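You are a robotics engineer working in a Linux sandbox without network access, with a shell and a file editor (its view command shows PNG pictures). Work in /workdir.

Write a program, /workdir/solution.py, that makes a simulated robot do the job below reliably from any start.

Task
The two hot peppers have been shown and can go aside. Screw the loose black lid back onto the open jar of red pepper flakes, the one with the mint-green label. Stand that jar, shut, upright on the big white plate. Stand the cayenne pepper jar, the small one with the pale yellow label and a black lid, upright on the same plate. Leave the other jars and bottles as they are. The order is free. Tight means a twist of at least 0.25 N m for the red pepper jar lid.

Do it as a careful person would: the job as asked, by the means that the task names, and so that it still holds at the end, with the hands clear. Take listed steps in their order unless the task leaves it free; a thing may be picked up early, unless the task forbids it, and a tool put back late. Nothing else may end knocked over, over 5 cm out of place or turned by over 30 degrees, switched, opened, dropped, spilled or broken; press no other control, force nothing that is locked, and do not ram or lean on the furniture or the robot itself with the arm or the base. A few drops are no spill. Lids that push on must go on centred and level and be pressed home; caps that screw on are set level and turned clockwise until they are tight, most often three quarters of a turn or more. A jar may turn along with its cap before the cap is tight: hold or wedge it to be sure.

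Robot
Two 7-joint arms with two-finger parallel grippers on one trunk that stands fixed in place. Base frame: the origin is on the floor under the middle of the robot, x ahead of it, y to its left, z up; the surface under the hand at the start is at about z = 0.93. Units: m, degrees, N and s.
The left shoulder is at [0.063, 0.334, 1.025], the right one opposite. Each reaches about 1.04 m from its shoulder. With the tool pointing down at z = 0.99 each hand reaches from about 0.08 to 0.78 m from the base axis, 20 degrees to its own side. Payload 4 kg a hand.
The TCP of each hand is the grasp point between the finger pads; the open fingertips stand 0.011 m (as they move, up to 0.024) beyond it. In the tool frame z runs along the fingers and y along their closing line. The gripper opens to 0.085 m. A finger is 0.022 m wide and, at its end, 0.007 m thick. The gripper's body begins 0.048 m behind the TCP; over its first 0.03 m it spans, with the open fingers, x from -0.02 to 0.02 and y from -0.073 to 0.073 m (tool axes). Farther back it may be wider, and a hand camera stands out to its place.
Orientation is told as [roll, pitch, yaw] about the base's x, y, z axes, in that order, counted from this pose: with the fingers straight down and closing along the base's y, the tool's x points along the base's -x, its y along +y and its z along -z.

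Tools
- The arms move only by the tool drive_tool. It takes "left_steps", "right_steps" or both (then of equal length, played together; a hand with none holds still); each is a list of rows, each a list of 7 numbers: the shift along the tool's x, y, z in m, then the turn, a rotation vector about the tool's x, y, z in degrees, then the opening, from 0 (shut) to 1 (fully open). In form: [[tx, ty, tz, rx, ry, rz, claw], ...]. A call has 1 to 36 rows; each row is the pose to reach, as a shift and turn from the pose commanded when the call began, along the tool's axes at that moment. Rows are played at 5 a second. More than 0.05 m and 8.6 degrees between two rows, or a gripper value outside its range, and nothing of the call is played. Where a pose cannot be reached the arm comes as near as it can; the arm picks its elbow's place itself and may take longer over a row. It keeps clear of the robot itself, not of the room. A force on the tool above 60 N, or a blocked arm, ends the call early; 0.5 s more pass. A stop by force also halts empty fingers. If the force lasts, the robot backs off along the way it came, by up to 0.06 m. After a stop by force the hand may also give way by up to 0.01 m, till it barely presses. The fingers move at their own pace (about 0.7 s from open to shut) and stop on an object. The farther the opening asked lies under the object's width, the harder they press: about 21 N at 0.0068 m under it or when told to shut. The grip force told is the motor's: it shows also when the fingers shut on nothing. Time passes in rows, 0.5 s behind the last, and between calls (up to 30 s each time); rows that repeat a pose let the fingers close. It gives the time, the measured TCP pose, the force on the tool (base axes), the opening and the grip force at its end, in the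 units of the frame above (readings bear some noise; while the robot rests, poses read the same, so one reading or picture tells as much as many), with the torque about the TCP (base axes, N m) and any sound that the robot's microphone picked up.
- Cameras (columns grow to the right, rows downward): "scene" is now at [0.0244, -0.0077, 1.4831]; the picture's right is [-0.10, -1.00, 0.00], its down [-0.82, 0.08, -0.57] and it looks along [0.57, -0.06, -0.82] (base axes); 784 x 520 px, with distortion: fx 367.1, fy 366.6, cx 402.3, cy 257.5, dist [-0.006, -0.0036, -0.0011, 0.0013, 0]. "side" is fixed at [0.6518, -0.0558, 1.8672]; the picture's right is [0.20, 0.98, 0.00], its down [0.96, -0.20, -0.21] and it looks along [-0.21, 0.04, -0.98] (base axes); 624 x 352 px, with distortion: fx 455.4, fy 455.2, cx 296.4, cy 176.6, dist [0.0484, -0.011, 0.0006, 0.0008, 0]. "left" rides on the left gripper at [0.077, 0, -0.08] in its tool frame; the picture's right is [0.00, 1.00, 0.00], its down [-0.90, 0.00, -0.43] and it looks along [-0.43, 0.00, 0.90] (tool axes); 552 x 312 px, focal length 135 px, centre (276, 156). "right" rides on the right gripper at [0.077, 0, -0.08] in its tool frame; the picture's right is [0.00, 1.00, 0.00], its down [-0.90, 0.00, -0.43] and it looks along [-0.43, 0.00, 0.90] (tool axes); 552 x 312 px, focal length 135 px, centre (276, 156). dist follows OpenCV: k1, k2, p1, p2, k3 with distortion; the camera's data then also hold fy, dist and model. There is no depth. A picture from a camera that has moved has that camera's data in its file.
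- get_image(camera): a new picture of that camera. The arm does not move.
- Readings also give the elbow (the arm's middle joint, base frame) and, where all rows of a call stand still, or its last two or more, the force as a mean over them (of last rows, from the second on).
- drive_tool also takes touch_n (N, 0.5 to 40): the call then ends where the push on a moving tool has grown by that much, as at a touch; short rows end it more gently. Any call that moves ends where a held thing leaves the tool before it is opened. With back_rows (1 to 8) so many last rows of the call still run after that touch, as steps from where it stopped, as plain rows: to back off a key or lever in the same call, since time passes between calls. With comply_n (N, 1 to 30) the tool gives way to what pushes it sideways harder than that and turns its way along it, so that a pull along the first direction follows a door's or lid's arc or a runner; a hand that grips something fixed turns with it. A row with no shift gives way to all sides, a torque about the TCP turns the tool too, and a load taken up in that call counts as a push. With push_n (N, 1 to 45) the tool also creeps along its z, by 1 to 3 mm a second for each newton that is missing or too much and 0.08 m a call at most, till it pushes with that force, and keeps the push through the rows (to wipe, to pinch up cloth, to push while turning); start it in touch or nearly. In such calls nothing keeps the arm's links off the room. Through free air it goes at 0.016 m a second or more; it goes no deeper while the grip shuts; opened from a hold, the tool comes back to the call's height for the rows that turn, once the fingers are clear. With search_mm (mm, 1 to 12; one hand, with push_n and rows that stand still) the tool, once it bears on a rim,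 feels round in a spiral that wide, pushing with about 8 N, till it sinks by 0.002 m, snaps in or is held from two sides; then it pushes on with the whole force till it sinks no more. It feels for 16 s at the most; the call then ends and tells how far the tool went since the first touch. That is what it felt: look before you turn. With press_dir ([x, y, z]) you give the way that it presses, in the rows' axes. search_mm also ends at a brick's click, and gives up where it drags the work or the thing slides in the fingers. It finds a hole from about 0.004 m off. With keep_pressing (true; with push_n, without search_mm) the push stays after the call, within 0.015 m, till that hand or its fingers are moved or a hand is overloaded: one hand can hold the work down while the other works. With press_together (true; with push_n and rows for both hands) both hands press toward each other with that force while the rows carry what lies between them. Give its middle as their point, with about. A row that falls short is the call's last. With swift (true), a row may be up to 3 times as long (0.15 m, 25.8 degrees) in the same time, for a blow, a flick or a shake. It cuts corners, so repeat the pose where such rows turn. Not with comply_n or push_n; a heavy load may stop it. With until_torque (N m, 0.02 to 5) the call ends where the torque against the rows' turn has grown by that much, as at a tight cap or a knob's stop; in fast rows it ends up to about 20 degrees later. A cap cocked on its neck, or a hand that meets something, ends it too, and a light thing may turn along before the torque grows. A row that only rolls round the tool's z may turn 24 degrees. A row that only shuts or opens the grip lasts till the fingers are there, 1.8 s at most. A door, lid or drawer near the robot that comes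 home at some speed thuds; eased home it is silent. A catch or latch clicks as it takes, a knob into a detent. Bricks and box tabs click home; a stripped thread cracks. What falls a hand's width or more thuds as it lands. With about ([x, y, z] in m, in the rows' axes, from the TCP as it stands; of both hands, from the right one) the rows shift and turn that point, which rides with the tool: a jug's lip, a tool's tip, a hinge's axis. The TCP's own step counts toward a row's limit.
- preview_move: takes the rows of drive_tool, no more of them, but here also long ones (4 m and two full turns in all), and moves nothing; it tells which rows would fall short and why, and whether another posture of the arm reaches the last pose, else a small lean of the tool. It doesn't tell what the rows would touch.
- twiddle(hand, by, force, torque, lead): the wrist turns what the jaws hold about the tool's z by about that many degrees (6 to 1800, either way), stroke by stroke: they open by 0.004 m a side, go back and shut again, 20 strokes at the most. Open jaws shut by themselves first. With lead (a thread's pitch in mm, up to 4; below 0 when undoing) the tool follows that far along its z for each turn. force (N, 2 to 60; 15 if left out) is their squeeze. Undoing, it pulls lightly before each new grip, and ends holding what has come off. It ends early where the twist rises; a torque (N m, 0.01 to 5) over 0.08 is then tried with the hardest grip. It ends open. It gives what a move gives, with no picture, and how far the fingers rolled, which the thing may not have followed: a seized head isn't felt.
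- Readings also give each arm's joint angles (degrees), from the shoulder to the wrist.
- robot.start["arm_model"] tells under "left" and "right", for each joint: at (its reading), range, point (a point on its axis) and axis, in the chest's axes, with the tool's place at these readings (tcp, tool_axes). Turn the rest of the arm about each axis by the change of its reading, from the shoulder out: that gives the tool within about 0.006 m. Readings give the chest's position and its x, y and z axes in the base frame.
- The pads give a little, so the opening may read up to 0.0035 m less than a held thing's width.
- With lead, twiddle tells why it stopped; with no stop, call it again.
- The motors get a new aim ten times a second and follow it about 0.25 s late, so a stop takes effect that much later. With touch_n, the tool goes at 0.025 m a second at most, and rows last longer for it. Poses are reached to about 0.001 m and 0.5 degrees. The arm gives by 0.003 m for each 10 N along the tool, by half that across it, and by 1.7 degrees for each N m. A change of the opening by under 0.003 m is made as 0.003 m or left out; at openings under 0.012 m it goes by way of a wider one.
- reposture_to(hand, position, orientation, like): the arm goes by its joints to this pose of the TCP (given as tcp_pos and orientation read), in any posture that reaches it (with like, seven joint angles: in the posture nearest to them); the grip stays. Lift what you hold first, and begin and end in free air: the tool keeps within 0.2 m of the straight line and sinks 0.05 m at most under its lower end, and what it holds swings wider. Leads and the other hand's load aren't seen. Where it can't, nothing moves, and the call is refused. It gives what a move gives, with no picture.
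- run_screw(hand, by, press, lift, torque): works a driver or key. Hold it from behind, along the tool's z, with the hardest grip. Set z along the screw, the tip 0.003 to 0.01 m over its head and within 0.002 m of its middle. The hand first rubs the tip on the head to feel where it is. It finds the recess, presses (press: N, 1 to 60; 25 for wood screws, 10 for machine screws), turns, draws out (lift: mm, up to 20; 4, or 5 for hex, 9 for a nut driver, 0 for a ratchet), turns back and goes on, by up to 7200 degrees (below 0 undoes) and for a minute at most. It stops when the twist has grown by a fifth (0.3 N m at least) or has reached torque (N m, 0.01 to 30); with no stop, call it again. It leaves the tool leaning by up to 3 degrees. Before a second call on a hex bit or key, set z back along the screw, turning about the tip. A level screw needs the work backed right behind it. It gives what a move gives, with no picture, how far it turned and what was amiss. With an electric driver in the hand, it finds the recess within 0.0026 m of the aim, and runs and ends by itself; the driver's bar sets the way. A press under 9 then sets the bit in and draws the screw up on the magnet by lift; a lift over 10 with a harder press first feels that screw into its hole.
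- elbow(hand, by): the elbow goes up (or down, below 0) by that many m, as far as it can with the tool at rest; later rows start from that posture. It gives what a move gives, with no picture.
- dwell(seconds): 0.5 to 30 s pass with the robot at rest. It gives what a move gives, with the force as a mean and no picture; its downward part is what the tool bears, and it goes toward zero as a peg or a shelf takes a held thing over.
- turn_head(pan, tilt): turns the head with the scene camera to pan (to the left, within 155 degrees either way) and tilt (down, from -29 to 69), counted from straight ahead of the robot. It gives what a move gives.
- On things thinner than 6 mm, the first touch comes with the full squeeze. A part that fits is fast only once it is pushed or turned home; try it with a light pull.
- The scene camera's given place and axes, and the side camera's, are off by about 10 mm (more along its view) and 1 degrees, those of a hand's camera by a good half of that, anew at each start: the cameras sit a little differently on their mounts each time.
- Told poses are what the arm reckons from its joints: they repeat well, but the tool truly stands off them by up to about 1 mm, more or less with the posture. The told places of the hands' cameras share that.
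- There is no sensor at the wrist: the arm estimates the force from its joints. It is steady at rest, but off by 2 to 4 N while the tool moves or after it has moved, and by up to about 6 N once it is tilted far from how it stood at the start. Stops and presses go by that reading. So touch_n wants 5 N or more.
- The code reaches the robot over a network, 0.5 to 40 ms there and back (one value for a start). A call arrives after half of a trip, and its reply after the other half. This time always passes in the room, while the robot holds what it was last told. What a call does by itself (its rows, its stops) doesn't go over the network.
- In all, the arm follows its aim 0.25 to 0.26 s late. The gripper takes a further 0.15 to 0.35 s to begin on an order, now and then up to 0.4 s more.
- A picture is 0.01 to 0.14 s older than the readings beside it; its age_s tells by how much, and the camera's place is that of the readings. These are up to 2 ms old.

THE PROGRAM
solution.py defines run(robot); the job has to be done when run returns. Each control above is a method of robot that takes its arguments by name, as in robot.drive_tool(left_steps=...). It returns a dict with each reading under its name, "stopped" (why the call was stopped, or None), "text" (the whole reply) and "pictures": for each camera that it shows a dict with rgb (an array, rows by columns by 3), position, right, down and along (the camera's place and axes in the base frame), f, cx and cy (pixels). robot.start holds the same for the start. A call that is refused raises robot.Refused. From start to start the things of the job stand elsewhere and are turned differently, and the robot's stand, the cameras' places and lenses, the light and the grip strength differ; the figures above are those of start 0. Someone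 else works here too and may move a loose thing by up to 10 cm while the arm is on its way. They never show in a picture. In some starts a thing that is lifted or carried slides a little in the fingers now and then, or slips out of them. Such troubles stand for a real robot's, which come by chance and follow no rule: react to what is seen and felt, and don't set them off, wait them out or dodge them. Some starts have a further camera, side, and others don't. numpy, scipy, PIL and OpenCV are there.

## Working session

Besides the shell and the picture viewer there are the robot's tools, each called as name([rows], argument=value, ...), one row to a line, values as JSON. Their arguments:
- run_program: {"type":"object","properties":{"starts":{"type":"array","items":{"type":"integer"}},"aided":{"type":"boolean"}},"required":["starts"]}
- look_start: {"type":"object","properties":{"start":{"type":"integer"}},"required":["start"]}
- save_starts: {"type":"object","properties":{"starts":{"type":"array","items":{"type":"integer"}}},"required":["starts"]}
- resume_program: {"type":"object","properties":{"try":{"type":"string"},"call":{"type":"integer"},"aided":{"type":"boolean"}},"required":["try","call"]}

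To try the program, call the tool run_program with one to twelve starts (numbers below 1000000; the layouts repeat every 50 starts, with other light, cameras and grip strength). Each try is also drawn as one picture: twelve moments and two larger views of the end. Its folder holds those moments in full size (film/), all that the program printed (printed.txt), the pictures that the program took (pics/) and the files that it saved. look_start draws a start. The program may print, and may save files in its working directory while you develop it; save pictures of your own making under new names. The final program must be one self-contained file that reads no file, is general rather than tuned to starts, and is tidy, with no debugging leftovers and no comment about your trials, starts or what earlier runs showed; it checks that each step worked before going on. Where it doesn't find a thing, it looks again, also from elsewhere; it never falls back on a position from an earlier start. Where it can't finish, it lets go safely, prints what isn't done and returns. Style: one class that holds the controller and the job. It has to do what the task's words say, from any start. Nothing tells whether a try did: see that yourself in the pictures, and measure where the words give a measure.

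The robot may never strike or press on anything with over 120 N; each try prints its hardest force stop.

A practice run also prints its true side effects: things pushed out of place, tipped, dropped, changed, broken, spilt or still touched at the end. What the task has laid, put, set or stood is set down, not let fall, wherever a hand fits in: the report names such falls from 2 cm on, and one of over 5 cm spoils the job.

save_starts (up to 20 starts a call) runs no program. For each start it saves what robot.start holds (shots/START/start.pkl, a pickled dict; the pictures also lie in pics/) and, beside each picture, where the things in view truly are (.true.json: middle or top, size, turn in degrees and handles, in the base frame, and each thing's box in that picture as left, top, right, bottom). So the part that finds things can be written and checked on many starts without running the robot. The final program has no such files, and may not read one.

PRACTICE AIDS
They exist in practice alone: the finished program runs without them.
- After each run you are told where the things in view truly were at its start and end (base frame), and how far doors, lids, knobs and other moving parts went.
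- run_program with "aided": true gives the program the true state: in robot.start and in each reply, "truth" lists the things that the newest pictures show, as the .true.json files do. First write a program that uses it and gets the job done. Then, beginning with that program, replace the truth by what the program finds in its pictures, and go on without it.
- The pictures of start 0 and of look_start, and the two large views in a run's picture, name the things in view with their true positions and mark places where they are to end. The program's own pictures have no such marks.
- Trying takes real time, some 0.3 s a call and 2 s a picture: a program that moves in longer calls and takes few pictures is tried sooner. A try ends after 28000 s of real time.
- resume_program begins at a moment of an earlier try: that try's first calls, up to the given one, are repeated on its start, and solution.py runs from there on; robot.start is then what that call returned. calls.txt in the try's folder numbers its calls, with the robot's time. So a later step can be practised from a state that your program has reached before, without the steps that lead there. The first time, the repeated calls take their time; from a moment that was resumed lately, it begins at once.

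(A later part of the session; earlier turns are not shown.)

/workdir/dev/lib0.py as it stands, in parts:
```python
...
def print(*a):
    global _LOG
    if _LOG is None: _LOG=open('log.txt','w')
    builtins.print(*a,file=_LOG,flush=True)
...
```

```bash
cd /workdir && cat src/b_view.py src/c_find.py; cat lg.sh; cat dev/rec.py
```

```text
# ---------------------------------------------------------------- pictures

def make_view(camera, picture, mount, covers):
    """A picture with its camera. `mount` is the camera's shift and turn off its told place,
    and `covers` are the corners of the robot's parts that may hide something."""
    return SimpleNamespace(
        camera=camera, mount=mount, covers=covers, rgb=np.asarray(picture["rgb"], np.float32),
        told_place=np.asarray(picture["position"], float), dist=picture.get("dist"),
        told_axes=np.array([picture[key] for key in ("right", "down", "along")], float).T,
        focal=np.array([picture["f"], picture.get("fy", picture["f"])]),
        centre=np.array([picture["cx"], picture["cy"]]) - 0.5)


def seat_camera(view):
    """Work out the camera's true place and axes from its mount."""
    view.place = view.told_place + view.told_axes @ view.mount[:3]
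    view.axes = view.told_axes @ Rotation.from_rotvec(view.mount[3:]).as_matrix()


def project(view, points):
    """Pixels of points; those behind the camera land far outside the picture."""
    local = (points - view.place).astype(np.float32) @ view.axes.astype(np.float32)
    depth = np.maximum(local[..., 2], 1e-4)
    x, y = local[..., 0] / depth, local[..., 1] / depth
    if view.dist is not None:
        k1, k2, p1, p2, k3 = map(float, view.dist)
        x, y = np.clip(x, -2, 2), np.clip(y, -2, 2)
        r = x * x + y * y
        x, y = (x * k + 2 * p1 * x * y + p2 * (r + 2 * x * x),
                y * k + 2 * p2 * x * y + p1 * (r + 2 * y * y))
    return np.stack([x, y], -1) * view.focal + view.centre


def on_counter(view, pixels):
    """Where the rays through these pixels meet the counter's plane."""
    flat = (pixels - view.centre) / view.focal
    if view.dist is not None:
        flat = cv2.undistortPoints(flat[:, None], np.eye(3), np.asarray(view.dist, float))[:, 0]
    rays = np.c_[flat, np.ones(len(flat))] @ view.axes.T
    return view.place + rays * ((COUNTER - view.place[2]) / rays[:, 2])[:, None]


def read(image, pixels):
    """An image's values at these pixels; zero outside it."""
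    flat = np.clip(pixels, -9, 9999).astype(np.float32).reshape(-1, 2)
    block = np.pad(flat, ((0, 256 - len(flat) % 256), (0, 0))).reshape(-1, 256, 2)
    values = cv2.remap(image, block, None, cv2.INTER_LINEAR).reshape((-1,) + image.shape[2:])
    return values[:len(flat)].reshape(pixels.shape[:-1] + image.shape[2:])


def mask_robot(view, border):
    """Mark as clear all of the picture that the robot does not cover."""
    seat_camera(view)
    view.clear = np.ones(view.rgb.shape[:2], np.float32)
    for corners in view.covers:
        corners = corners[(corners - view.place) @ view.axes[:, 2] > 0.008]
        if len(corners):
            hull = cv2.convexHull(project(view, corners).round().astype(np.int32))
            cv2.fillConvexPoly(view.clear, hull, 0)
            cv2.polylines(view.clear, [hull], True, 0, 2 * border + 1)


def plan_view(view):
    """The picture laid onto the counter: its colours, its fine texture, and where they are of use."""
    points = grid(FINE)
    pixels = project(view, points)
    depth = (points - view.place) @ view.axes[:, 2]
    sharp = depth ** 2 / (view.place[2] - COUNTER) / view.focal[0] < 0.011
    rgb = cv2.GaussianBlur(read(view.rgb, pixels), (0, 0), 0.9)
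    grey = np.log(rgb.mean(2) + 25)
    return SimpleNamespace(rgb=rgb, texture=grey - cv2.GaussianBlur(grey, (0, 0), 4),
                           seen=sharp & (read(view.clear, pixels) > 0.99))


def match_speckles(plans, reach, half=14):
    """Patches of the counter that two views share: both views and the place in each."""
    points, margin, pairs = grid(FINE), half + reach, []
    for i, j in itertools.product(*(range(margin, n - margin, 24) for n in points.shape[:2])):
        wide = np.s_[i - margin:i + margin + 1, j - margin:j + margin + 1]
        patch = np.s_[i - half:i + half + 1, j - half:j + half + 1]
        seeing = [k for k, plan in enumerate(plans) if plan.seen[patch].all()]
        for a, b in zip(seeing, np.roll(seeing, 1 + (i + j) // 24 % max(1, len(seeing) - 1))):
            fit = cv2.matchTemplate(plans[b].texture[wide], plans[a].texture[patch], cv2.TM_CCOEFF_NORMED)
            u, v = np.unravel_index(fit.argmax(), fit.shape)
            if a != b and fit[u, v] > 0.65 and 0 < min(u, v) and max(u, v) < 2 * reach:
                du, dv = ((m[0] - m[2]) / (2 * (m[0] - 2 * m[1] + m[2]) - 1e-9)
                          for m in (fit[u - 1:u + 2, v], fit[u, v - 1:v + 2]))
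                found = points[i, j] + FINE * np.r_[u - reach + du, v - reach + dv, 0]
                pairs.append(((a, b), (points[i, j], found)))
    return pairs


def calibrate(views, mounts):
    """Adjust the cameras' mounts till the counter's speckles coincide in all views."""
    names = sorted(mounts)
    spread = np.concatenate([np.repeat((0.012, 0.018) if name == "scene" else (0.006, 0.01), 3)
                             for name in names])
    for reach in (12, 3):
        for view in views:
            mask_robot(view, 6)
        pairs = match_speckles([plan_view(view) for view in views], reach)
        if len(pairs) < 50:
            return False
        owners, spots = np.array([pair[0] for pair in pairs]), np.array([pair[1] for pair in pairs])
        pixels = [project(view, spots[owners == k]) for k, view in enumerate(views)]

        def misfit(values):
            for name, mount in zip(names, (values * spread).reshape(-1, 6)):
                mounts[name][:] = mount
            for k, view in enumerate(views):
                seat_camera(view)
                if len(pixels[k]):
                    spots[owners == k] = on_counter(view, pixels[k])
            return np.r_[(spots[:, 0, :2] - spots[:, 1, :2]).ravel() / 0.001, values]

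        first = np.concatenate([mounts[name] for name in names]) / spread
        misfit(optimize.least_squares(misfit, first, loss="soft_l1", max_nfev=25).x)
    return True


def tints(colours):
    """How far red exceeds green and green exceeds blue, the counter's colour being (1, 1, 1)."""
    size = colours.mean(-1) + 0.25
    return (colours[..., 0] - colours[..., 1]) / size, (colours[..., 1] - colours[..., 2]) / size


def bare_counter(views):
    """For each view, where it shows the bare counter: grey speckles that other views agree on.
    Also gives the counter's colour in each view."""
    def smooth(image):
        return cv2.GaussianBlur(image, (0, 0), 2.5)

    plans = [plan_view(view) for view in views]
    means = [smooth(plan.texture) for plan in plans]
    spreads = [np.sqrt(smooth(plan.texture ** 2) - mean ** 2 + 0.015 ** 2) for plan, mean in zip(plans, means)]
    alike = {}
    for a, b in itertools.combinations(range(len(views)), 2):
        if np.linalg.norm(views[a].place - views[b].place) > 0.08:
            shared = smooth(plans[a].texture * plans[b].texture) - means[a] * means[b]
            alike[a, b] = np.packbits(shared > 0.72 * spreads[a] * spreads[b], axis=1)

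    def agreed(usable):
        votes = np.zeros((len(views),) + usable[0].shape, np.uint8)
        for (a, b), same in alike.items():
            both = np.unpackbits(same, axis=1) & usable[a] & usable[b]
            votes[a] += both
            votes[b] += both
        return [cv2.morphologyEx(np.uint8(vote >= 2), cv2.MORPH_OPEN, disc(2)) > 0 for vote in votes]

    rough = agreed([plan.seen for plan in plans])
    whites = [np.median(plan.rgb[bare] if bare.any() else plan.rgb[plan.seen], 0)
              for plan, bare in zip(plans, rough)]
    greys = [np.abs(np.array(tints(plan.rgb / white)) + 0.005).max(0) < 0.06
             for plan, white in zip(plans, whites)]
    return agreed([plan.seen & grey for plan, grey in zip(plans, greys)]), whites


def carve(views, bares):
    """The counter's outline and the height of all that stands on it.

    Wherever no view shows the counter something may stand, as high as no line of sight to the
    bare counter passes through it."""
    sightings = np.sum(bares, 0)
    labels, _ = ndimage.label(sightings >= 3)
    sizes = np.bincount(labels.ravel())
    main = (labels > 0) & (sizes[labels] > 3000)
    outline = np.zeros(main.shape, np.uint8)
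    cv2.fillConvexPoly(outline, cv2.convexHull(cv2.findNonZero(np.uint8(main))), 1)
    hidden = cv2.morphologyEx(np.uint8(sightings < 2) & outline, cv2.MORPH_OPEN, disc(3))
    inland = hidden & cv2.erode(outline, disc(14), borderValue=0)
    hidden = cv2.morphologyEx(hidden & cv2.dilate(inland, disc(14)), cv2.MORPH_CLOSE, disc(3))
    outline, hidden = outline[::2, ::2] > 0, hidden[::2, ::2] | hidden[1::2, 1::2] > 0
    levels = np.arange(0, TALLEST, 0.005)
    points = grid(CELL)[hidden][:, None] + levels[:, None] * UP
    through = np.zeros(points.shape[:2], int)
    for view, bare in zip(views, bares):
        stretch = (view.place[2] - COUNTER) / (view.place[2] - COUNTER - levels)
        landing = view.place[:2] + (points[..., :2] - view.place[:2]) * stretch[:, None]
        core = cv2.erode(np.float32(bare), disc(1))
        through += read(core, ((landing - CORNER) / FINE - 0.5)[..., ::-1]) > 0.5
    solid = ndimage.binary_opening(through == 0, np.ones((1, 2)))
    gaps = np.cumsum(~solid, 1) - np.maximum.accumulate(np.cumsum(~solid, 1) * solid, 1)
    solid &= np.maximum.accumulate(gaps, 1) * 0.005 < 0.09
    height = np.zeros(hidden.shape, np.float32)
    height[hidden] = np.maximum((solid * (levels + 0.005)).max(1), 0.02)
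    return outline, height


# ---------------------------------------------------------------- finding things

# What shows of a thing: colour, radius, lower and upper end, and whether its end face has that colour.
MINT_LABEL = ("mint", JAR_RADIUS, *LABEL, False)
YELLOW_LABEL = ("yellow", JAR_RADIUS, *LABEL, False)
FLAKES = ("red", 0.015, 0.084, 0.085, True)
LID_ON_JAR = ("black", LID_RADIUS, SHUT_HEIGHT - LID_HEIGHT, SHUT_HEIGHT, True)
LOOSE_LID = ("black", LID_RADIUS, 0.0, LID_HEIGHT, True)
PLATE_RIM = ("white", PLATE_RADIUS, PLATE_HEIGHT - 0.001, PLATE_HEIGHT, True)


def make_thing(name, looks, top, radius, height, fit):
    """A round thing; `foot` is the middle of its underside and `axis` leads from there to its top.
    It counts as seen from that fit on."""
    return SimpleNamespace(name=name, looks=looks, top=top, radius=radius, height=height, fit=fit,
                           foot=None, axis=UP)


def looks_in(views, thing):
    """What these views can show of a thing: from right above it, only its top."""
    above = all(np.linalg.norm(np.cross(view.place - thing.foot, thing.axis)) < 0.042 for view in views)
    return [thing.top] if above else thing.looks


def mark_colours(view, white):
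    """Rate each pixel for the colours looked for; `white` is the counter's colour in this view."""
    def ramp(values, none, full):
        return np.clip((values - none) / (full - none), 0, 1)

    colours = cv2.GaussianBlur(view.rgb, (0, 0), 0.6) / np.float32(white)
    warm, yellow = tints(colours)
    light = colours.mean(2)
    bright = ramp(light, 0.95, 1.2) * ramp(np.hypot(warm + 0.04, yellow + 0.01), 0.16, 0.1)
    view.colours = {
        "mint": ramp(warm, -0.03, -0.14) * ramp(warm, -0.36, -0.28) * ramp(np.abs(yellow), 0.15, 0.09)
        * ramp(light, 0.3, 0.55),
        "yellow": ramp(yellow, 0.04, 0.14) * ramp(yellow, 0.33, 0.25) * ramp(np.abs(warm - 0.01), 0.18, 0.1)
        * ramp(light, 0.4, 0.65),
        "red": ramp(cv2.GaussianBlur(warm, (0, 0), 1), 0.04, 0.14) * ramp(light, 0.75, 0.5),
        "black": ramp(light + 2.3 * (warm + yellow), 0.85, 0.42) * ramp(np.hypot(warm + 0.03, yellow + 0.02), 0.16, 0.08),
        "white": cv2.GaussianBlur(cv2.morphologyEx(bright, cv2.MORPH_OPEN, disc(5)), (0, 0), 1.5)}


def outline_fit(view, look, feet, axes, blur):
    """For each place, how much better the look's colour holds inside its outline than outside,
    and how much this view has to say about it."""
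    colour, radius, low, high, faced = look
    toward = view.place - feet - axes * (low + high) / 2
    along = (toward * axes).sum(1, keepdims=True)
    front = unit(toward - along * axes)
    edge = np.arccos(np.minimum(1, radius / ((toward * front).sum(1, keepdims=True) + 1e-9)))
    far, near = np.where(along > 0, low, high), np.where(along > 0, high, low)
    arc, side = np.linspace(0, 1, 10, endpoint=False), np.linspace(0, 1, 5, endpoint=False)
    back = 2 * np.pi - 2 * edge if faced else -2 * edge
    angles = np.c_[edge * (2 * arc - 1), edge + 0 * side, edge + back * arc, -edge + 0 * side][..., None]
    heights = np.c_[far + 0 * arc, far + (near - far) * side, near + 0 * arc, near + (far - near) * side]
    corners = project(view, feet[:, None] + heights[..., None] * axes[:, None] + radius * (
        np.cos(angles) * front[:, None] + np.sin(angles) * np.cross(axes, front)[:, None]))
    sides = np.roll(corners, -1, 1) - corners
    lengths, middles = np.linalg.norm(sides, axis=-1), corners + sides / 2
    area = (middles[..., 0] * sides[..., 1]).sum(1)
    outward = unit(sides)[..., ::-1] * (1, -1) * np.sign(area)[:, None, None]
    around = lengths.sum(1) + 1e-6
    thickness = np.abs(area) / around
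    offset = np.maximum(1.3, max(blur, radius / 15) * view.focal[0] / np.linalg.norm(toward, axis=1))
    core, inside, outside = (middles + outward * shift[:, None, None] for shift in (-thickness, -offset, offset))
    shown = lengths * (read(view.clear, inside) > 0.99) * (read(view.clear, outside) > 0.99)
    rating = view.colours[colour]
    contrast = 0.7 * read(rating, inside) + 0.3 * read(rating, core) - read(rating, outside)
    fit = (contrast * shown).sum(1) / np.maximum(shown.sum(1), 0.6 * around)
    return fit, np.clip(thickness / 2 - 0.6, 0, 2) * shown.sum(1) / around


def fit_thing(views, looks, feet, axes, blur):
    """How well the thing fits at each place: its looks' fit, for which the better views count more."""
    axes = np.broadcast_to(axes, feet.shape)
    total = 0
    for look, share in zip(looks, (1.0, 0.6)):
        fits, says = np.array([outline_fit(view, look, feet, axes, blur) for view in views]).swapaxes(0, 1)
        says = says * (np.clip(fits, 0, 1) ** 2 + 0.02)
        total = total + share * (fits * says).sum(0) / (says.sum(0) + 0.005 * len(views))
    return total / (1.0, 1.6)[len(looks) - 1]


def refine(views, looks, foot, axis, reach=0.006):
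    """The best place near a given one at the same height, and its fit."""
    while True:
        steps = np.linspace(-reach, reach, 7)
        feet = foot + combine(steps, steps, [0])
        fits = fit_thing(views, looks, feet, axis, max(0.002, reach / 3))
        foot = feet[fits.argmax()]
        reach /= 3
        if reach < 0.0005:
            return foot, fits.max()


def likely_cells(views, look, allowed, count):
    """Those of the allowed cells over which the views show a patch of the look's colour."""
    colour, radius, low, high, _ = look
    points = grid(CELL) + UP * min(0.04, (low + high) / 2)
    amount, seen = 0, len(views) / 8
    for view in views:
        pixels = project(view, points)
        clear = read(view.clear, pixels)
        amount, seen = amount + read(view.colours[colour], pixels) * clear, seen + clear
    near, wide = (ndimage.gaussian_filter(amount / seen, k * radius / CELL) for k in (0.4, 1.4))
    return grid(CELL)[allowed][np.argsort((wide - near)[allowed])[:count]].astype(float)


def upright(thing):
    return thing.axis[2] > 0.7


def apart(one, other):
    """Level distance between places."""
    return np.linalg.norm(one[..., :2] - other[..., :2], axis=-1)


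def thing_points(thing):
    """Points on a thing's surface."""
    first = unit(np.cross(thing.axis, (0.6, 0.8, 0.01)))
    ring = level(np.arange(0, 360, 30))[:, :2] @ np.array([first, np.cross(thing.axis, first)])
    heights = np.linspace(0, thing.height, int(thing.height / 0.02) + 2)
    return thing.foot + (heights[:, None, None] * thing.axis + thing.radius * ring).reshape(-1, 3)


def distance_map(thing):
    """How far each cell lies from the thing's outline on the counter; below zero under it."""
    offsets = (grid(CELL) - thing.foot)[..., :2]
    if upright(thing):
        return np.linalg.norm(offsets, axis=-1) - thing.radius
    along = offsets @ unit(thing.axis[:2])
    across = np.abs(offsets @ unit(np.cross(thing.axis, UP)[:2]))
    return np.maximum(across - thing.radius, np.abs(along - thing.height / 2) - thing.height / 2)
#!/bin/sh
# ./lg.sh run [from] : condensed log
grep -v "every row is in reach\|^  confirm\|^  option" /workdir/runs/$1*/log.txt | sed 's/  */ /g; s/\[ /[/g; s/ \]/]/g; s/the force on the tool changed by as much as was asked.*/TOUCH/; s/the torque grew by the amount asked.*/TORQUE/; s/red pepper jar/RP/g; s/cayenne pepper jar/CAY/g' | tail -n +${2:-1} | cut -c1-${3:-210}


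# ======== development harness
import pickle as _pk, time as _tm, traceback as _tb
_LOG = None
def dbg(*a):
    global _LOG
    if _LOG is None: _LOG = open('log.txt', 'w')
    np.set_printoptions(precision=4, suppress=True, linewidth=200)
    print(*a, file=_LOG, flush=True)
class _Rec:
    def __init__(s, r):
        s.r = r; s.start = r.start; s.Refused = r.Refused; s.calls = []; s.seen = {}
    def __getattr__(s, name):
        def call(**kw):
            try: out = getattr(s.r, name)(**kw)
            except s.Refused as e:
                s.calls.append((name, kw, str(e))); dbg('   REFUSED', name, e); raise
            o = dict(out)
            o['pictures'] = {c: dict(p, rgb=None) for c, p in (out.get('pictures') or {}).items()}
            s.calls.append((name, kw, o))
            if name != 'get_image':
                ex = [l for l in out['text'].split('\n') if not l.startswith(('left_', 'right_', 'chest', 'head', 'time', 'left joints', 'right joints'))]
                if ex: dbg('   ! call', len(s.calls), out.get('time'), str(ex)[:260])
            elif out.get('truth'):
                tr = out['truth']; tr = tr['things'] if isinstance(tr, dict) else tr
                for t in tr:
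                    n = t['name']
                    if any(k in n for k in ('red pepper jar', 'cayenne', 'plate')):
                        v = (np.round(t.get('centre', t.get('top', [0, 0, 0])), 4).tolist(), t.get('tilt'))
                        old = s.seen.get(n)
                        if old is None or np.abs(np.subtract(old[0], v[0])).max() > 0.0009 or old[1] != v[1]:
                            s.seen[n] = v; dbg('      TRUE', len(s.calls), n, v, t.get('turn', t.get('yaw')))
            return out
        return call
_run = run
def run(robot):
    r = _Rec(robot); t = _tm.process_time()
    try: _run(r)
    except Exception:
        dbg(_tb.format_exc()); print('CRASH', _tb.format_exc()[-300:])
    dbg('cpu', round(_tm.process_time() - t), 'calls', len(r.calls))
    if type(robot).__name__ != 'Replay':
        _pk.dump(dict(start={k: v for k, v in robot.start.items() if k != 'pictures'}, calls=r.calls), open('rec.pkl', 'wb'))
```

```bash
cd /workdir && ./lg.sh 022_start394 1 230 | grep -v "rehearse\|creep\|  hold\|locate\|capping at" | head -70
```

```text
 TRUE 5 RP ([0.294, 0.038, 0.982], 0) -13.0
 TRUE 5 dinner plate ([0.787, 0.114, 0.942], 0) -176.0
 TRUE 5 CAY ([0.603, -0.182, 0.982], 0) -17.0
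 TRUE 14 CAY lid ([0.603, -0.182, 1.029], 0) -17.0
 TRUE 23 RP lid ([0.7, -0.08, 0.938], 0) 90.0
survey 46.9 {'left': [1.8, 2.8, -9.7, 0.6, -0.2, 0.4], 'right': [3.2, 6.0, -0.1, 0.3, 0.1, 0.4], 'scene': [1.4, -4.8, -0.1, -0.0, 0.4, 1.0]}
capping 46.9 inf None None
shift 46.9 RP None
serve 46.9 cayenne jar
take 46.9 left cayenne jar [0.6023 -0.1812 1.008 -15. 25. 0.]
 TRUE 67 CAY ([0.603, -0.181, 0.982], 0) -17.0
 TRUE 67 CAY lid ([0.603, -0.181, 1.029], 0) -17.0
 gripped [0.6035 -0.1813 1.0088 -15.1732 25.0003 0.] 0.048 37.5 seen [0.6033 -0.1815 0.93] in hand [0.6021 -0.1822 0.93] 0.28 [39.3 52.6 -31.3 41. 42.5 73.2 -46.5]
 hold [0.6035 -0.1813 1.0088 -15.1732 25.0003 0.] 0.048 0.23 0.31 [-0.0045 0.001]
carry 93.6 [0.6035 -0.1813 1.0088 -15.1732 25.0003 0. 0.7722 0.0962 1.0273 -15.1732 25.0003 0. 0.821 0.1337 1.0153 -15.1732 25.0003 0.] rise 0.037
 TRUE 70 CAY ([0.644, -0.113, 1.002], 1) -17.0
 TRUE 70 CAY lid ([0.645, -0.112, 1.05], 1) -17.0
 TRUE 71 CAY ([0.645, -0.113, 1.002], 1) -17.0
 TRUE 71 CAY lid ([0.645, -0.112, 1.049], 1) -17.0
 hold [0.6448 -0.113 1.0297 -15.2268 25.0003 0.] 0.048 0.29 0.35 [0.002 0.]
 TRUE 73 CAY ([0.693, -0.034, 1.019], 0) -17.0
 TRUE 73 CAY lid ([0.693, -0.034, 1.066], 0) -17.0
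 hold [0.6932 -0.0343 1.0463 -15.1732 25.0003 0.] 0.048 0.27 0.32 [-0.004 0.002]
 TRUE 76 CAY ([0.749, 0.061, 1.015], 1) -17.0
 TRUE 76 CAY lid ([0.749, 0.061, 1.062], 1) -17.0
 hold [0.7494 0.0607 1.0425 -15.1848 25.1001 0.] 0.048 0.32 0.39 [-0.002 0.]
 TRUE 79 CAY ([0.821, 0.134, 1.001], 1) -17.0
 TRUE 79 CAY lid ([0.821, 0.135, 1.048], 1) -17.0
 hold [0.8217 0.1343 1.0282 -15.0845 25.0001 0.] 0.048 0.33 0.41 [-0.002 0.]
 ! call 82 108.6 ["stopped in row 9 (left hand): TOUCH
 down 108.6 True [0.8207 0.1339 1.0151 -15. 25.1 0.] [0.821 0.1337 1.0153 -15.1732 25.0003 0.]
 TRUE 87 CAY ([0.82, 0.134, 0.988], 0) -17.0
 TRUE 87 CAY lid ([0.82, 0.134, 1.035], 0) -17.0
capping 117.7 inf None None
shift 117.7 RP [[0.6, 0.1, 1.84]]
capping 117.7 inf None None
shift 117.7 RP [[0.6, 0.1, 1.84]]
take 117.7 left RP [0.2936 0.0377 1.008 90. -30. -0.]
 TRUE 109 RP ([0.295, 0.038, 0.982], 0) -12.0
 gripped [0.2945 0.0382 1.0084 90.4 -30.3 0.] 0.0473 37.6 seen [0.2949 0.0384 0.93] in hand [0.2954 0.0384 0.93] 0.66 [-28. 4.3 -60.2 120.6 -31.6 44.8 -101.6]
 hold [0.2945 0.0382 1.0084 90.4 -30.3 0.] 0.0473 0.59 0.66 [0.003 -0.001]
carry 197.6 [0.2945 0.0382 1.0084 90.4 -30.3 0. 0.3284 0.1303 1.0612 87.7 -30.3 0. 0.6024 0.1024 1.0084 45. -30.3 0.] rise 0.147
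 TRUE 112 RP ([0.314, 0.092, 0.988], 1) -14.0
 hold [0.3143 0.0914 1.0153 88.85 -30.0009 0.] 0.0473 0.65 0.69 [0.002 -0.002]
 TRUE 115 RP ([0.326, 0.125, 1.034], 0) -15.0
 hold [0.3258 0.1251 1.061 87.9523 -30.5003 0.] 0.0473 0.64 0.64 [0. 0.]
 TRUE 118 RP ([0.363, 0.127, 1.076], 0) -20.0
 hold [0.3626 0.1265 1.103 82.2006 -30.2002 0.] 0.0473 0.58 0.64 [0. -0.002]
 TRUE 121 RP ([0.404, 0.122, 1.128], 0) -27.0
 TRUE 122 RP ([0.404, 0.123, 1.128], 0) -27.0
 hold [0.404 0.1226 1.1553 76.0482 -30.4003 0.] 0.0473 0.66 0.67 [0. -0.002]
 TRUE 124 RP ([0.483, 0.114, 1.128], 0) -39.0
 hold [0.4834 0.1144 1.1554 63.3 -30.3 0.] 0.0473 0.54 0.54 [0. 0.]
 TRUE 127 RP ([0.545, 0.109, 1.116], 0) -49.0
 hold [0.5455 0.1086 1.1434 54.0506 -30.4 0.] 0.0473 0.58 0.59 [-0.002 0.]
 TRUE 130 RP ([0.572, 0.105, 1.054], 0) -53.0
 hold [0.5717 0.1045 1.0805 49.9 -30.1 0.] 0.0473 0.64 0.68 [-0.002 0.]
 TRUE 133 RP ([0.602, 0.102, 0.998], 0) -58.0
 hold [0.6019 0.1021 1.025 45.0495 -30.3 0.] 0.0473 0.59 0.69 [-0.002 0.]
 ! call 136 222.7 ["stopped in row 8 (left hand): TOUCH
 down 222.7 True [0.6023 0.1027 1.0085 45. -30.3 0.] [0.6024 0.1024 1.0084 45. -30.3 0.]
 ! call 138 225.7 ['left hand out of reach, approached as far as the arm can: row 5 (row 5: joint 6 at its end (1 is at the shoulder); short by 0.007 m and 1.0 degrees)']
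 TRUE 139 RP ([0.602, 0.103, 0.982], 0) -58.0
 ! call 141 227.8 ['left hand out of reach, approached as far as the arm can: row 2 (row 2: joint 6 at its end (1 is at the shoulder); short by 0.017 m and 5.0 degrees)']
TROUBLE 227.8 the left hand finds no way
 ! call 142 228.8 ['left hand out of reach, approached as far as the arm can: row 1 (row 1: joint 6 at its end (1 is at the shoulder); short by 0.008 m and 1.0 degrees)']
 ! call 143 231.0 ['left hand out of reach, approached as far as the arm can: row 2 (row 2: joint 6 at its end (1 is at the shoulder); short by 0.01 m and 2.0 degrees)']
TROUBLE 231.0 the left hand finds no way
 ! call 144 231.8 ['left hand out of reach, approached as far as the arm can: row 1 (row 1: joint 6 at its end (1 is at the shoulder); short by 0.008 m and 1.0 degrees)']
 ! call 145 233.7 ['left hand out of reach, approached as far as the arm can: row 2 (row 2: joint 6 at its end (1 is at the shoulder); short by 0.016 m and 4.0 degrees)']
```

```bash
cd /workdir && ./lg.sh 022_start326 1 200 | grep "creep\|stroke\|TRUE.*lid" | tail -22; echo; ./lg.sh 022_start329 1 200 | grep -v "rehearse\|creep\|locate\|capping at" | sed -n 8,50p
```

```text
 creep [0.5527 -0.0217 1.0439 67.7003 0.2 0.] 0.33 0.25 5.8
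 creep [0.5527 -0.0217 1.0438 65.2003 0.2 0.] 0.42 0.39 4.7
 creep [0.5525 -0.0214 1.0439 63.9997 0.1 0.] 0.42 0.3 6.1
 creep [0.5528 -0.0217 1.0438 62.5 0.2 0.] 0.43 0.23 6.3
 creep [0.5529 -0.0215 1.0438 60.9 0.2 0.] 0.42 0.31 5.7
 creep [0.5529 -0.0215 1.0437 59.4 0.1 0.] 0.38 0.29 5.0
 creep [0.5529 -0.0216 1.0437 56.9 0.2 0.] 0.53 0.4 4.4
 creep [0.553 -0.0216 1.0437 55.5002 0.1 0.] 0.48 0.31 4.3
 creep [0.5528 -0.0216 1.0437 54.0997 0.2 0.] 0.56 0.42 4.4
 stroke 292.8 [0.5529 -0.0215 1.0437 54.0003 0.2 0.] 0.46
 TRUE 244 RP lid ([0.553, -0.022, 1.029], 0) 22.0
 TRUE 263 RP lid ([0.553, -0.023, 1.029], 0) 22.0
 TRUE 266 RP lid ([0.494, -0.094, 1.042], 0) 22.0
 TRUE 269 RP lid ([0.426, -0.177, 1.063], 1) 22.0
 TRUE 272 RP lid ([0.368, -0.274, 1.048], 0) 22.0
 TRUE 280 RP lid ([0.366, -0.274, 1.035], 0) 21.0
 TRUE 299 CAY lid ([0.538, 0.236, 1.029], 0) -69.0
 TRUE 302 CAY lid ([0.502, 0.131, 1.036], 0) -69.0
 TRUE 305 CAY lid ([0.455, 0.0, 1.035], 0) -66.0
 TRUE 308 CAY lid ([0.427, -0.087, 1.066], 0) -65.0
 TRUE 311 CAY lid ([0.386, -0.202, 1.051], 0) -66.0
 TRUE 319 CAY lid ([0.387, -0.202, 1.035], 0) -66.0

take 47.5 right RP [0.6141 0.1677 0.985 -30. 75. 0.]
 gripped [0.6172 0.1678 0.9852 -30.3899 75.1002 0.] 0.0472 39.6 seen [0.6171 0.1677 0.93] in hand [0.6166 0.1691 0.93] 0.55 [61.4 76.7 -20. 26. 93. 97.1 -103.5]
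 hold [0.6172 0.1678 0.9852 -30.3899 75.1002 0.] 0.0472 0.47 0.62 [0.0045 -0.001]
take 79.9 left lid [0.5493 0.0803 0.954 -105. 0. 0.]
 gripped [0.5498 0.0797 0.9536 -105.3 0. 0.] 0.0488 39.4 seen [0.5496 0.0799 0.93] in hand [0.5508 0.0776 0.93] 0.7 [7.3 42.3 -39.2 70.7 26.1 75.5 60.]
 hold [0.5498 0.0797 0.9536 -105.3 0. 0.] 0.0488 0.68 0.68 [0. 0.]
carry 96.2 [0.5498 0.0797 0.9536 -105.3 0. 0. 0.5832 0.0039 0.974 -27.65 0. 0. 0.6166 0.168 1.069 -30. 0. 0.] rise 0.119
 TRUE 83 RP lid ([0.564, 0.048, 0.944], 0) -58.0
 TRUE 84 RP lid ([0.563, 0.048, 0.945], 0) -58.0
 hold [0.5637 0.0478 0.9598 -72.9 0. 0.] 0.0488 0.76 0.76 [0. 0.]
 TRUE 86 RP lid ([0.579, 0.016, 0.959], 0) -18.0
 hold [0.5782 0.0158 0.9742 -40.0003 -0.1 0.] 0.0484 0.48 0.48 [0. 0.]
 TRUE 89 RP lid ([0.594, 0.056, 0.969], 0) -2.0
 hold [0.5929 0.0558 0.9832 -28.0998 -0.1 0.] 0.048 0.83 0.83 [0. 0.]
 TRUE 92 RP lid ([0.603, 0.093, 1.031], 0) -3.0
 hold [0.6024 0.093 1.0454 -29.0998 -0.1 0.] 0.048 0.65 0.69 [0.002 0.]
 TRUE 95 RP lid ([0.616, 0.167, 1.064], 0) -4.0
 hold [0.6156 0.1675 1.0726 -29.9993 0.2 0.] 0.048 0.0 0.17 [-0.002 0.004]
 hover [0.616 0.1686 1.069 -29.899 0.3 0.] jar [0.6166 0.168 0.93] [0.0008 -0. 0.0236]
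 TRUE 98 RP lid ([0.617, 0.168, 1.06], 0) -4.0
TROUBLE 115.7 the lid did not go onto the neck
 ! call 106 131.6 ["stopped in row 9 (left hand): TOUCH
capping 150.6 0.94 right [0.6166 0.168 0.985 -30. 75. 0.]
shift 150.6 RP [[0.6, 0.2, 0.43], [0.55, 0.2, 0.5], [0.63, 0.25, 0.16]]
take 150.6 left RP [0.6166 0.168 0.985 -60. 75. 0.]
 TRUE 136 RP lid ([0.55, 0.079, 0.938], 0) -79.0
 TRUE 145 RP ([0.615, 0.167, 0.982], 0) -139.0
 gripped [0.6146 0.1675 0.9851 -59.9144 74.6004 0.] 0.0468 39.9 seen [0.6153 0.1674 0.93] in hand [0.6158 0.1649 0.93] 0.49 [-19.9 40.8 -9.3 112.3 -95.7 63.1 152.7]
 hold [0.6146 0.1675 0.9851 -59.9144 74.6004 0.] 0.0468 0.37 0.57 [0.0045 0.001]
carry 174.4 [0.6146 0.1675 0.9851 -59.9144 74.6004 0. 0.6206 0.2107 0.9921 -59.9144 74.6004 0. 0.6267 0.2539 0.9851 -59.9144 74.6004 0.] rise 0.007
 TRUE 148 RP ([0.621, 0.204, 0.988], 0) -139.0
 hold [0.6201 0.2046 0.9917 -59.918 74.6006 0.] 0.0468 0.61 0.61 [0. 0.]
 TRUE 151 RP ([0.627, 0.254, 0.988], 0) -139.0
 hold [0.6265 0.2544 0.992 -59.818 74.6006 0.] 0.0468 0.57 0.57 [0. 0.]
 ! call 154 181.3 ["stopped in row 7 (left hand): TOUCH
 down 181.3 True [0.6264 0.2539 0.9855 -59.9371 74.8072 0.] [0.6267 0.2539 0.9851 -59.9144 74.6004 0.]
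 TRUE 159 RP ([0.627, 0.253, 0.982], 0) -139.0
capping 191.4 0.16 right [0.6275 0.2525 0.985 15. 75. 0.]
take 191.4 right RP [0.6275 0.2525 0.985 15. 75. 0.]
 gripped [0.6268 0.2534 0.9853 15.0448 74.9056 0.] 0.0476 38.9 seen [0.6262 0.2532 0.93] in hand [0.6292 0.2545 0.93] 0.62 [42.3 60.6 -38.2 76.1 126.1 67.7 -120.5]
 hold [0.6268 0.2534 0.9853 15.0448 74.9056 0.] 0.0476 0.47 0.7 [0.0045 0.]
take 206.3 left lid [0.5496 0.0789 0.954 30. 0. 0.]
 TRUE 188 RP lid ([0.55, 0.078, 0.938], 0) -79.0
```

```bash
cd /workdir && cat dev/sm.py; cat dev/load.py | head -70
```

```text
import sys,glob,re,pickle,os
import numpy as np
for d in sorted(sum([glob.glob(f'/workdir/runs/{a}*') for a in sys.argv[1:]],[])):
    L=open(d+'/log.txt').read().split('\n');R=pickle.load(open(d+'/rec.pkl','rb'))
    ev=[]
    for l in L:
        w=l.split()
        if not w: continue
        if w[0]=='take': ev.append(w[2][0].upper()+':'+w[3][:3])
        elif w[0]=='TROUBLE': ev.append('<<'+' '.join(w[1:])+'>>')
        elif w[0]=='stroke': ev.append('s'+w[-1])
        elif w[0] in('search','felt','survey','slid'): ev.append(w[0])
        elif 'left the tool' in l: ev.append('LEFT-TOOL')
        elif 'out of reach' in l and 'None' not in l: ev.append('short')
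        elif 'REFUSED' in l: ev.append('refused')
        elif w[0]=='cpu': ev.append('cpu'+w[1])
        elif 'Traceback' in l: ev.append('CRASH')
        elif 'thud' in l or 'crack' in l: ev.append('SOUND')
    # in-hand changes from truth
    T={};base={};last=None;notes=[]
    from scipy.spatial.transform import Rotation
    for i,(n,k,o) in enumerate(R['calls']):
        if isinstance(o,str) or n=='preview_move':continue
        if n!='get_image':
            last=o
            for h in('left','right'):
                if h+'_steps' in k and k[h+'_steps'][-1][6]>0: base.pop(h,None)
            continue
        tr=o.get('truth')
        if not tr: continue
        for t in (tr['things'] if isinstance(tr,dict) else tr):
            c=np.array(t.get('centre',t.get('top',[0,0,0])));nm=t['name'];held=False
            if 'butter' in nm: continue
            for h in('left','right'):
                p=np.array(last[h+'_tcp_pos']) if last else np.zeros(3)
                if last and last[h+'_grasp_force']>10 and np.linalg.norm(p-c)<.07:
                    held=True
                    if nm in('red pepper jar','cayenne pepper jar') or nm=='red pepper jar lid' and np.linalg.norm(p-c)<.03 and abs(last[h+'_orientation'][0])+abs(last[h+'_orientation'][1])<10:
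                        q=(c-p)@Rotation.from_euler('xyz',last[h+'_orientation'],degrees=True).as_matrix()
                        b=base.setdefault(h,{}).setdefault(nm,(q,t.get('tilt',0)))
                        if np.linalg.norm(q-b[0])>.004 or abs(t.get('tilt',0)-b[1])>3:
                            notes.append(f'slip@{i+1} {nm[:3]}{"L" if "lid" in nm else ""} {np.linalg.norm(q-b[0])*1000:.0f}mm tilt{t.get("tilt")}');base[h][nm]=(q,t.get('tilt',0))
            if nm in T and not held and np.linalg.norm(c-T[nm][0])>.012 and not T[nm][1] and not('lid' in nm and c[2]>1.0): notes.append(f'moved@{i+1} {nm} {np.linalg.norm(c-T[nm][0])*100:.1f}cm')
            T[nm]=(c,held)
    rel=''
    if 'red pepper jar lid' in T and 'red pepper jar' in T: rel=' dz=%.3f'%(T['red pepper jar lid'][0][2]-T['red pepper jar'][0][2])
    turn=0;tw=[];last=None
    for n,k,o in R['calls']:
        if isinstance(o,str) or n in('preview_move','get_image'):continue
        if last and all(o[h+'_grasp_force']>10 and last[h+'_grasp_force']>10 for h in('left','right')):
            for h in('left','right'):
                if 1.04<o[h+'_tcp_pos'][2]<1.052 and 1.04<last[h+'_tcp_pos'][2]<1.052: turn+=(last[h+'_orientation'][2]-o[h+'_orientation'][2]+180)%360-180
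        last=o
    print(os.path.basename(d),' '.join(ev),f'| turn {turn:.0f}{rel}',*notes[:8])
import pickle,json,glob,sys,time,os
import numpy as np,cv2
np.set_printoptions(precision=3,suppress=True,linewidth=170)
def src(*names):
    g={}
    for n in sorted(glob.glob('/workdir/src/*.py')):
        if not names or os.path.basename(n)[0] in names: exec(compile(open(n).read(),n,'exec'),g)
    return g
def truth(s):
    T={}
    for f in glob.glob(f'/workdir/shots/{s%50}/pics/*.true.json'):
        for t in json.load(open(f))['things']: T[t['name']]=t
    return T
def covers(g,state,arms):
    from scipy.spatial.transform import Rotation
    C=[]
    for h in ('left','right'):
        R=Rotation.from_euler('xyz',state[h+'_orientation'],degrees=True).as_matrix()@g['FINGERS_DOWN']
        C+=[(h,k,p.reshape(-1,3)@R.T+state[h+'_tcp_pos']) for k,p in enumerate(g['hand_parts'](state[h+'_width']))]
        P=g['forward'](arms[h],np.radians([state[h+'_joint angles']]))[2][0];cube=g['combine'](*[(-.045,.045)]*3)
        C+=[(h,20,np.r_[P[a]+cube,P[b]+cube]) for a,b in ((1,3),(3,5),(5,6))]
    return C
def views(g,run,skip=()):
    d=pickle.load(open(f'/workdir/runs/{run}/data.pkl','rb'))
    arms={h:g['make_arm'](d['start']['arm_model'][h],np.array(d['start']['chest position'])) for h in ('left','right')}
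    M={c:np.zeros(6) for c in ('left','right','scene')}
    V=[g['make_view'](v['cam'],v,M[v['cam']],[c for h,k,c in covers(g,v['state'],arms) if h!=v['cam'] or k<7]) for i,v in enumerate(d['views']) if v['cam']!='side' and i not in skip]
    return V,M,d
def picmap(run):
    run=os.path.basename(glob.glob(f'/workdir/runs/{run}*')[0])
    d=pickle.load(open(f'/workdir/runs/{run}/rec.pkl','rb'))
    fs=sorted((f for f in glob.glob(f'/workdir/runs/{run}/pics/*.png') if not os.path.basename(f).startswith('000')),key=lambda f:int(os.path.basename(f).split('_')[0]))
    ks=[(i+1,c) for i,(n,k,o) in enumerate(d['calls']) if not isinstance(o,str) for c in o['pictures']]
    assert len(ks)==len(fs),(len(ks),len(fs))
    return {k:f for (k,c),f in zip(ks,fs)}
class Replay:
    replay=1
    class Refused(Exception): pass
    class End(BaseException): pass
    def __init__(s,run,strict=False):
        d=pickle.load(open(f'/workdir/runs/{run}/rec.pkl','rb'));s.start=d['start'];s.calls=d['calls'];s.i=0;s.run=run
        s.pics={i+1:f'/workdir/runs/{run}/pics/{i+1:03d}_{k.get("camera")}.png' for i,(n,k,o) in enumerate(s.calls)} if run.startswith('011') else picmap(run)
        if not run.startswith('011'):
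            s.start['pictures']={c:dict(json.load(open(f'/workdir/runs/{run}/pics/000_{c}.json')),rgb=cv2.imread(f'/workdir/runs/{run}/pics/000_{c}.png')[...,::-1]) for c in ('left','right')}
    def __getattr__(s,name):
        def call(**kw):
            if s.i>=len(s.calls): raise s.End()
            n,k,o=s.calls[s.i];s.i+=1
            if n!=name or k.get('camera')!=kw.get('camera'): print('DIVERGED',s.i,n,name); raise s.End()
            if isinstance(o,str): raise s.Refused(o)
            return dict(o,pictures={c:dict(p,rgb=cv2.imread(s.pics[s.i])[...,::-1]) for c,p in o['pictures'].items()})
        return call
CLUT=[(0.372,-0.144,.03,.277),(0.322,-0.211,.03,.27),(0.312,-0.041,.035,.21),(0.453,-0.086,.036,.122),(0.459,-0.009,.028,.27),(0.464,0.054,.025,.27),(0.428,0.167,.024,.105),(0.392,0.216,.022,.115),(0.522,0.215,.025,.125),(0.522,0.15,.024,.105),(0.412,0.321,.024,.12),(0.515,0.354,.024,.114),(0.523,0.29,.025,.165),(0.337,0.26,.024,.11),(0.593,0.215,.028,.074),(0.5,-0.159,.02,.075),(0.47,-0.159,.02,.075),(0.53,-0.159,.02,.075)]
def clutter(s):
    T=truth(s);C=np.array(CLUT)
    if s%50 not in (9,44):
        salt=T['seasoned salt jar cap']['centre'][:2] if 'seasoned salt jar cap' in T else (0.657,-0.165)
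        C[:,:2]=np.array(salt)+[0.593,0.215]-C[:,:2]
    return C
def survey(g,run,fresh=False):
    r=Replay(run);J=g['PepperJob'](r)
    import itertools
    V=[]
    for n,k,o in r.calls[:41]:
        if n=='get_image':
            r.i=[c[2] is o for c in r.calls].index(True);V.append(J.view(k['camera']))
            if len(V)==25:break
        else:J.reading=o
    f=f'/tmp/cal_{run}.pkl'
    if os.path.exists(f) and not fresh:
```

```bash
cd /workdir && cat > dev/slips.py <<'E'
import sys,glob,pickle,os
import numpy as np
from scipy.spatial.transform import Rotation
np.set_printoptions(precision=1,suppress=True)
forces=[]
for d in sorted(sum([glob.glob(f'/workdir/runs/{a}*') for a in sys.argv[1:]],[])):
    R=pickle.load(open(d+'/rec.pkl','rb'));base={};last=None;F=[]
    for i,(n,k,o) in enumerate(R['calls']):
        if isinstance(o,str) or n=='preview_move':continue
        if n!='get_image':
            last=o
            for h in('left','right'):
                if h+'_steps' in k and k[h+'_steps'][-1][6]>0: base.pop(h,None)
                if o[h+'_grasp_force']>10 and o[h+'_width']>.04:F.append(o[h+'_grasp_force'])
            continue
        tr=o.get('truth')
        if not tr: continue
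        for t in (tr['things'] if isinstance(tr,dict) else tr):
            c=np.array(t.get('centre',t.get('top',[0,0,0])));nm=t['name']
            for h in('left','right'):
                p=np.array(last[h+'_tcp_pos']) if last else np.zeros(3)
                if last and last[h+'_grasp_force']>10 and np.linalg.norm(p-c)<.07:
                    if nm in('red pepper jar','cayenne pepper jar') or nm=='red pepper jar lid' and np.linalg.norm(p-c)<.03 and abs(last[h+'_orientation'][0])+abs(last[h+'_orientation'][1])<10:
                        M=Rotation.from_euler('xyz',last[h+'_orientation'],degrees=True).as_matrix()
                        q=(c-p)@M
                        b=base.setdefault(h,{}).setdefault(nm,(q,c))
                        if np.linalg.norm(q-b[0])>.004:
                            print(os.path.basename(d),i+1,nm[:18],'world',M@(q-b[0])*1000,'z before',b[1][2],'now',c[2],'tilt',t.get('tilt'))
                            base[h][nm]=(q,c)
                        else: base[h][nm]=(b[0],c)
    forces.append(round(np.median(F)) if F else 0)
print(sorted(forces))
E
python3 dev/slips.py 017 018 019 020 021 022
python3 - <<'E'
import pickle,numpy as np
R=pickle.load(open('/workdir/runs/022_start329/rec.pkl','rb'))
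for i in range(80,106):
    n,k,o=R['calls'][i]
    if n=='drive_tool': print(i+1,o['time'],len(k['left_steps']),o['left_tcp_pos'],o['left_contact_force'],o['left_width'],o['left_grasp_force'],o['right_contact_force'],{a:b for a,b in k.items() if 'steps' not in a})
E
```

```text
018_start104 275 cayenne pepper jar world [-3.2  6.2 -6.3] z before 0.982 now 0.982 tilt 0
018_start104 282 cayenne pepper jar world [-0.3  1.9 -7.8] z before 0.982 now 0.983 tilt 4
018_start113 264 cayenne pepper jar world [-0.   5.6 -6. ] z before 0.982 now 0.982 tilt 0
018_start113 268 cayenne pepper jar world [ 0.4  4.1 -7.8] z before 0.982 now 1.011 tilt 1
019_start302 104 red pepper jar world [ 0.1 -1.1 -7.1] z before 0.982 now 0.982 tilt 0
019_start302 269 red pepper jar world [-0.7  2.  -5. ] z before 1.011 now 0.999 tilt 3
019_start303 233 red pepper jar world [-0.3  9.6 -7.6] z before 0.982 now 0.982 tilt 0
019_start311 105 red pepper jar world [ 7.8 -0.7 -7.2] z before 0.982 now 0.982 tilt 0
019_start312 290 cayenne pepper jar world [ 0.4  1.1 -7.8] z before 0.982 now 0.982 tilt 0
020_start320 90 red pepper jar world [ 0.3  3.4 -7.1] z before 0.982 now 0.982 tilt 0
020_start345 257 red pepper jar world [-0.7  1.1 -5. ] z before 0.988 now 0.984 tilt 1
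022_start319 87 red pepper jar world [ 4.   3.9 -7.3] z before 0.982 now 0.982 tilt 0
022_start319 298 cayenne pepper jar world [ 0.   0.4 -6.5] z before 0.982 now 0.982 tilt 0
022_start324 87 red pepper jar world [ 5.2  1.4 -8.1] z before 0.982 now 0.982 tilt 0
022_start324 91 red pepper jar world [ 5.6  1.4 -3.8] z before 0.982 now 0.982 tilt 0
022_start325 234 red pepper jar world [ 3.1 10.5 -7.1] z before 0.982 now 0.982 tilt 0
022_start329 95 red pepper jar lid world [ 0.6 -0.8  7. ] z before 1.031 now 1.064 tilt 0
022_start329 296 red pepper jar world [-2.9  8.7 -7.6] z before 0.982 now 0.982 tilt 0
022_start329 338 cayenne pepper jar world [-0.9  6.2 -7.8] z before 0.982 now 0.982 tilt 0
[21, 21, 21, 22, 22, 23, 24, 24, 24, 25, 25, 25, 26, 26, 26, 27, 27, 27, 27, 28, 28, 29, 30, 30, 31, 32, 32, 33, 34, 34, 35, 36, 37, 38, 38, 38, 39, 39, 40, 40, 41, 41, 42, 42]
82 100.0 8 [0.5637, 0.0478, 0.9598] [-0.8, 0.5, 0.1] 0.0488 39.5 [-1.5, 0.3, 1.5] {}
85 102.9 8 [0.5782, 0.0158, 0.9742] [-2.0, 0.6, 1.3] 0.0484 38.3 [-1.3, 0.6, 1.5] {}
88 105.7 8 [0.5929, 0.0558, 0.9832] [-0.2, -1.6, -0.2] 0.048 37.3 [-1.5, 0.2, 1.5] {}
91 107.9 7 [0.6024, 0.093, 1.0454] [-0.5, -1.2, -1.9] 0.048 37.1 [-1.7, 0.3, 1.6] {}
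94 110.1 7 [0.6156, 0.1675, 1.0726] [-0.7, -1.4, -0.4] 0.048 35.7 [-1.7, 0.0, 1.5] {}
97 111.1 1 [0.616, 0.1686, 1.069] [-0.3, -0.6, 0.0] 0.048 36.3 [-1.5, 0.3, 1.5] {}
100 112.2 2 [0.6157, 0.1686, 1.0596] [-0.4, 0.2, 1.4] 0.048 35.9 [-1.5, 0.2, 1.5] {'touch_n': 6}
101 115.7 15 [0.6158, 0.1687, 1.0405] [-2.2, -0.1, 3.5] 0.048 36.2 [-0.6, 0.6, 1.1] {'touch_n': 6}
102 121.1 24 [0.5952, 0.0638, 1.0006] [-0.7, -0.6, 1.3] 0.048 36.4 [-1.1, 1.0, 2.1] {}
103 126.6 24 [0.5593, 0.0584, 0.9671] [-0.4, -1.2, 0.4] 0.048 36.3 [-1.0, 1.0, 2.1] {}
104 128.5 7 [0.5496, 0.0798, 0.9603] [-0.1, -0.7, 0.6] 0.048 36.4 [-1.0, 0.9, 2.0] {}
105 129.2 1 [0.5497, 0.0791, 0.9591] [0.0, 0.1, 0.5] 0.048 36.6 [-1.0, 1.1, 2.1] {'touch_n': 6}
106 131.6 14 [0.5501, 0.0794, 0.9514] [1.7, -1.3, 1.7] 0.048 36.3 [-1.0, 1.0, 2.0] {'touch_n': 6}
```

```bash
cd /workdir && for d in runs/020* runs/021* runs/022*; do f=$(grep "gripped" $d/log.txt | head -1 | sed 's/.*\] 0\.0[0-9]* \([0-9.]*\) seen.*/\1/'); echo "$(basename $d) F=$f $(grep -c creep $d/log.txt) $(grep stroke $d/log.txt | awk '{printf "%s ", $NF}') $(python3 dev/sm.py $(basename $d) | sed 's/.*| turn \([0-9]*\).*/\1/')"; done | sort -t= -k2 -n; ./lg.sh 022_start326 1 200 | grep "creep" | tail -24 | awk '{print $5,$8,$9,$10}' | tr '\n' ';'
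```

```text
020_start343 F=21.0 56 0.04 0.05 0.04 0.53  266
020_start322 F=21.8 61 0.03 0.06 -0.0 0.54  277
022_start324 F=22.9 48 0.04 0.04 0.05 0.69  272
021_start294 F=23.7 0  0
020_start333 F=24.5 49 0.04 0.07 0.03 0.61  273
020_start317 F=24.8 50 0.05 0.04 -0.02 0.66  274
022_start359 F=24.9 44 0.04 0.01 0.01 0.64  272
022_start325 F=25.5 44 -0.06 0.03 0.04 0.74  274
020_start349 F=27.6 66 0.06 0.09 0.04 0.85  273
020_start339 F=28.9 44 0.05 0.03 -0.04 0.5  263
020_start320 F=29.6 43 0.03 0.01 0.07 0.73  276
022_start326 F=32.1 45 0.0 0.05 0.04 0.46  261
020_start321 F=33.9 55 0.02 -0.02 0.03 0.36 0.72  272
021_start297 F=34.9 0  0
020_start323 F=37.0 42 0.07 0.05 -0.02 0.65  272
022_start394 F=37.5 40 -0.01 0.03 0.09 0.5  264
020_start345 F=38.4 55 0.04 0.08 0.05 0.92  272
022_start316 F=39.0 56 0.04 0.06 0.07 0.55  271
022_start329 F=39.6 49 0.06 -0.07 0.05 0.76  271
022_start319 F=39.9 62 0.05 0.03 0.11 0.34 0.72  273
022_start330 F=39.9 39 0.05 0.05 0.03 0.94  273
020_start336 F=41.1 47 0.04 0.04 0.01 0.74  272
020_start327 F=41.7 37 0.08 0.05 0.08 0.82  272
022_start328 F=41.9 61 0.05 0.04 0.04 0.58  271
85.1997 0.04 0.17 4.2;75.1 0.06 0.13 5.7;65.0002 0.03 0.07 3.5;55.2002 0.13 0.14 5.7;52.8 0.06 0.04 3.3;42.9 0.12 0.13 5.0;40.2002 0.02 0.09 3.8;34.9 0.08 0.11 6.1;114.6995 0.0 -0.05 1.8;104.9998 -0.05 0.02 3.9;95.1 -0.04 0.05 3.0;85.1 0.2 0.12 5.7;82.5002 0.17 0.13 6.3;79.9 0.11 0.09 7.3;70.2 0.3 0.15 5.2;67.7003 0.33 0.25 5.8;65.2003 0.42 0.39 4.7;63.9997 0.42 0.3 6.1;62.5 0.43 0.23 6.3;60.9 0.42 0.31 5.7;59.4 0.38 0.29 5.0;56.9 0.53 0.4 4.4;55.5002 0.48 0.31 4.3;54.0997 0.56 0.42 4.4;
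```

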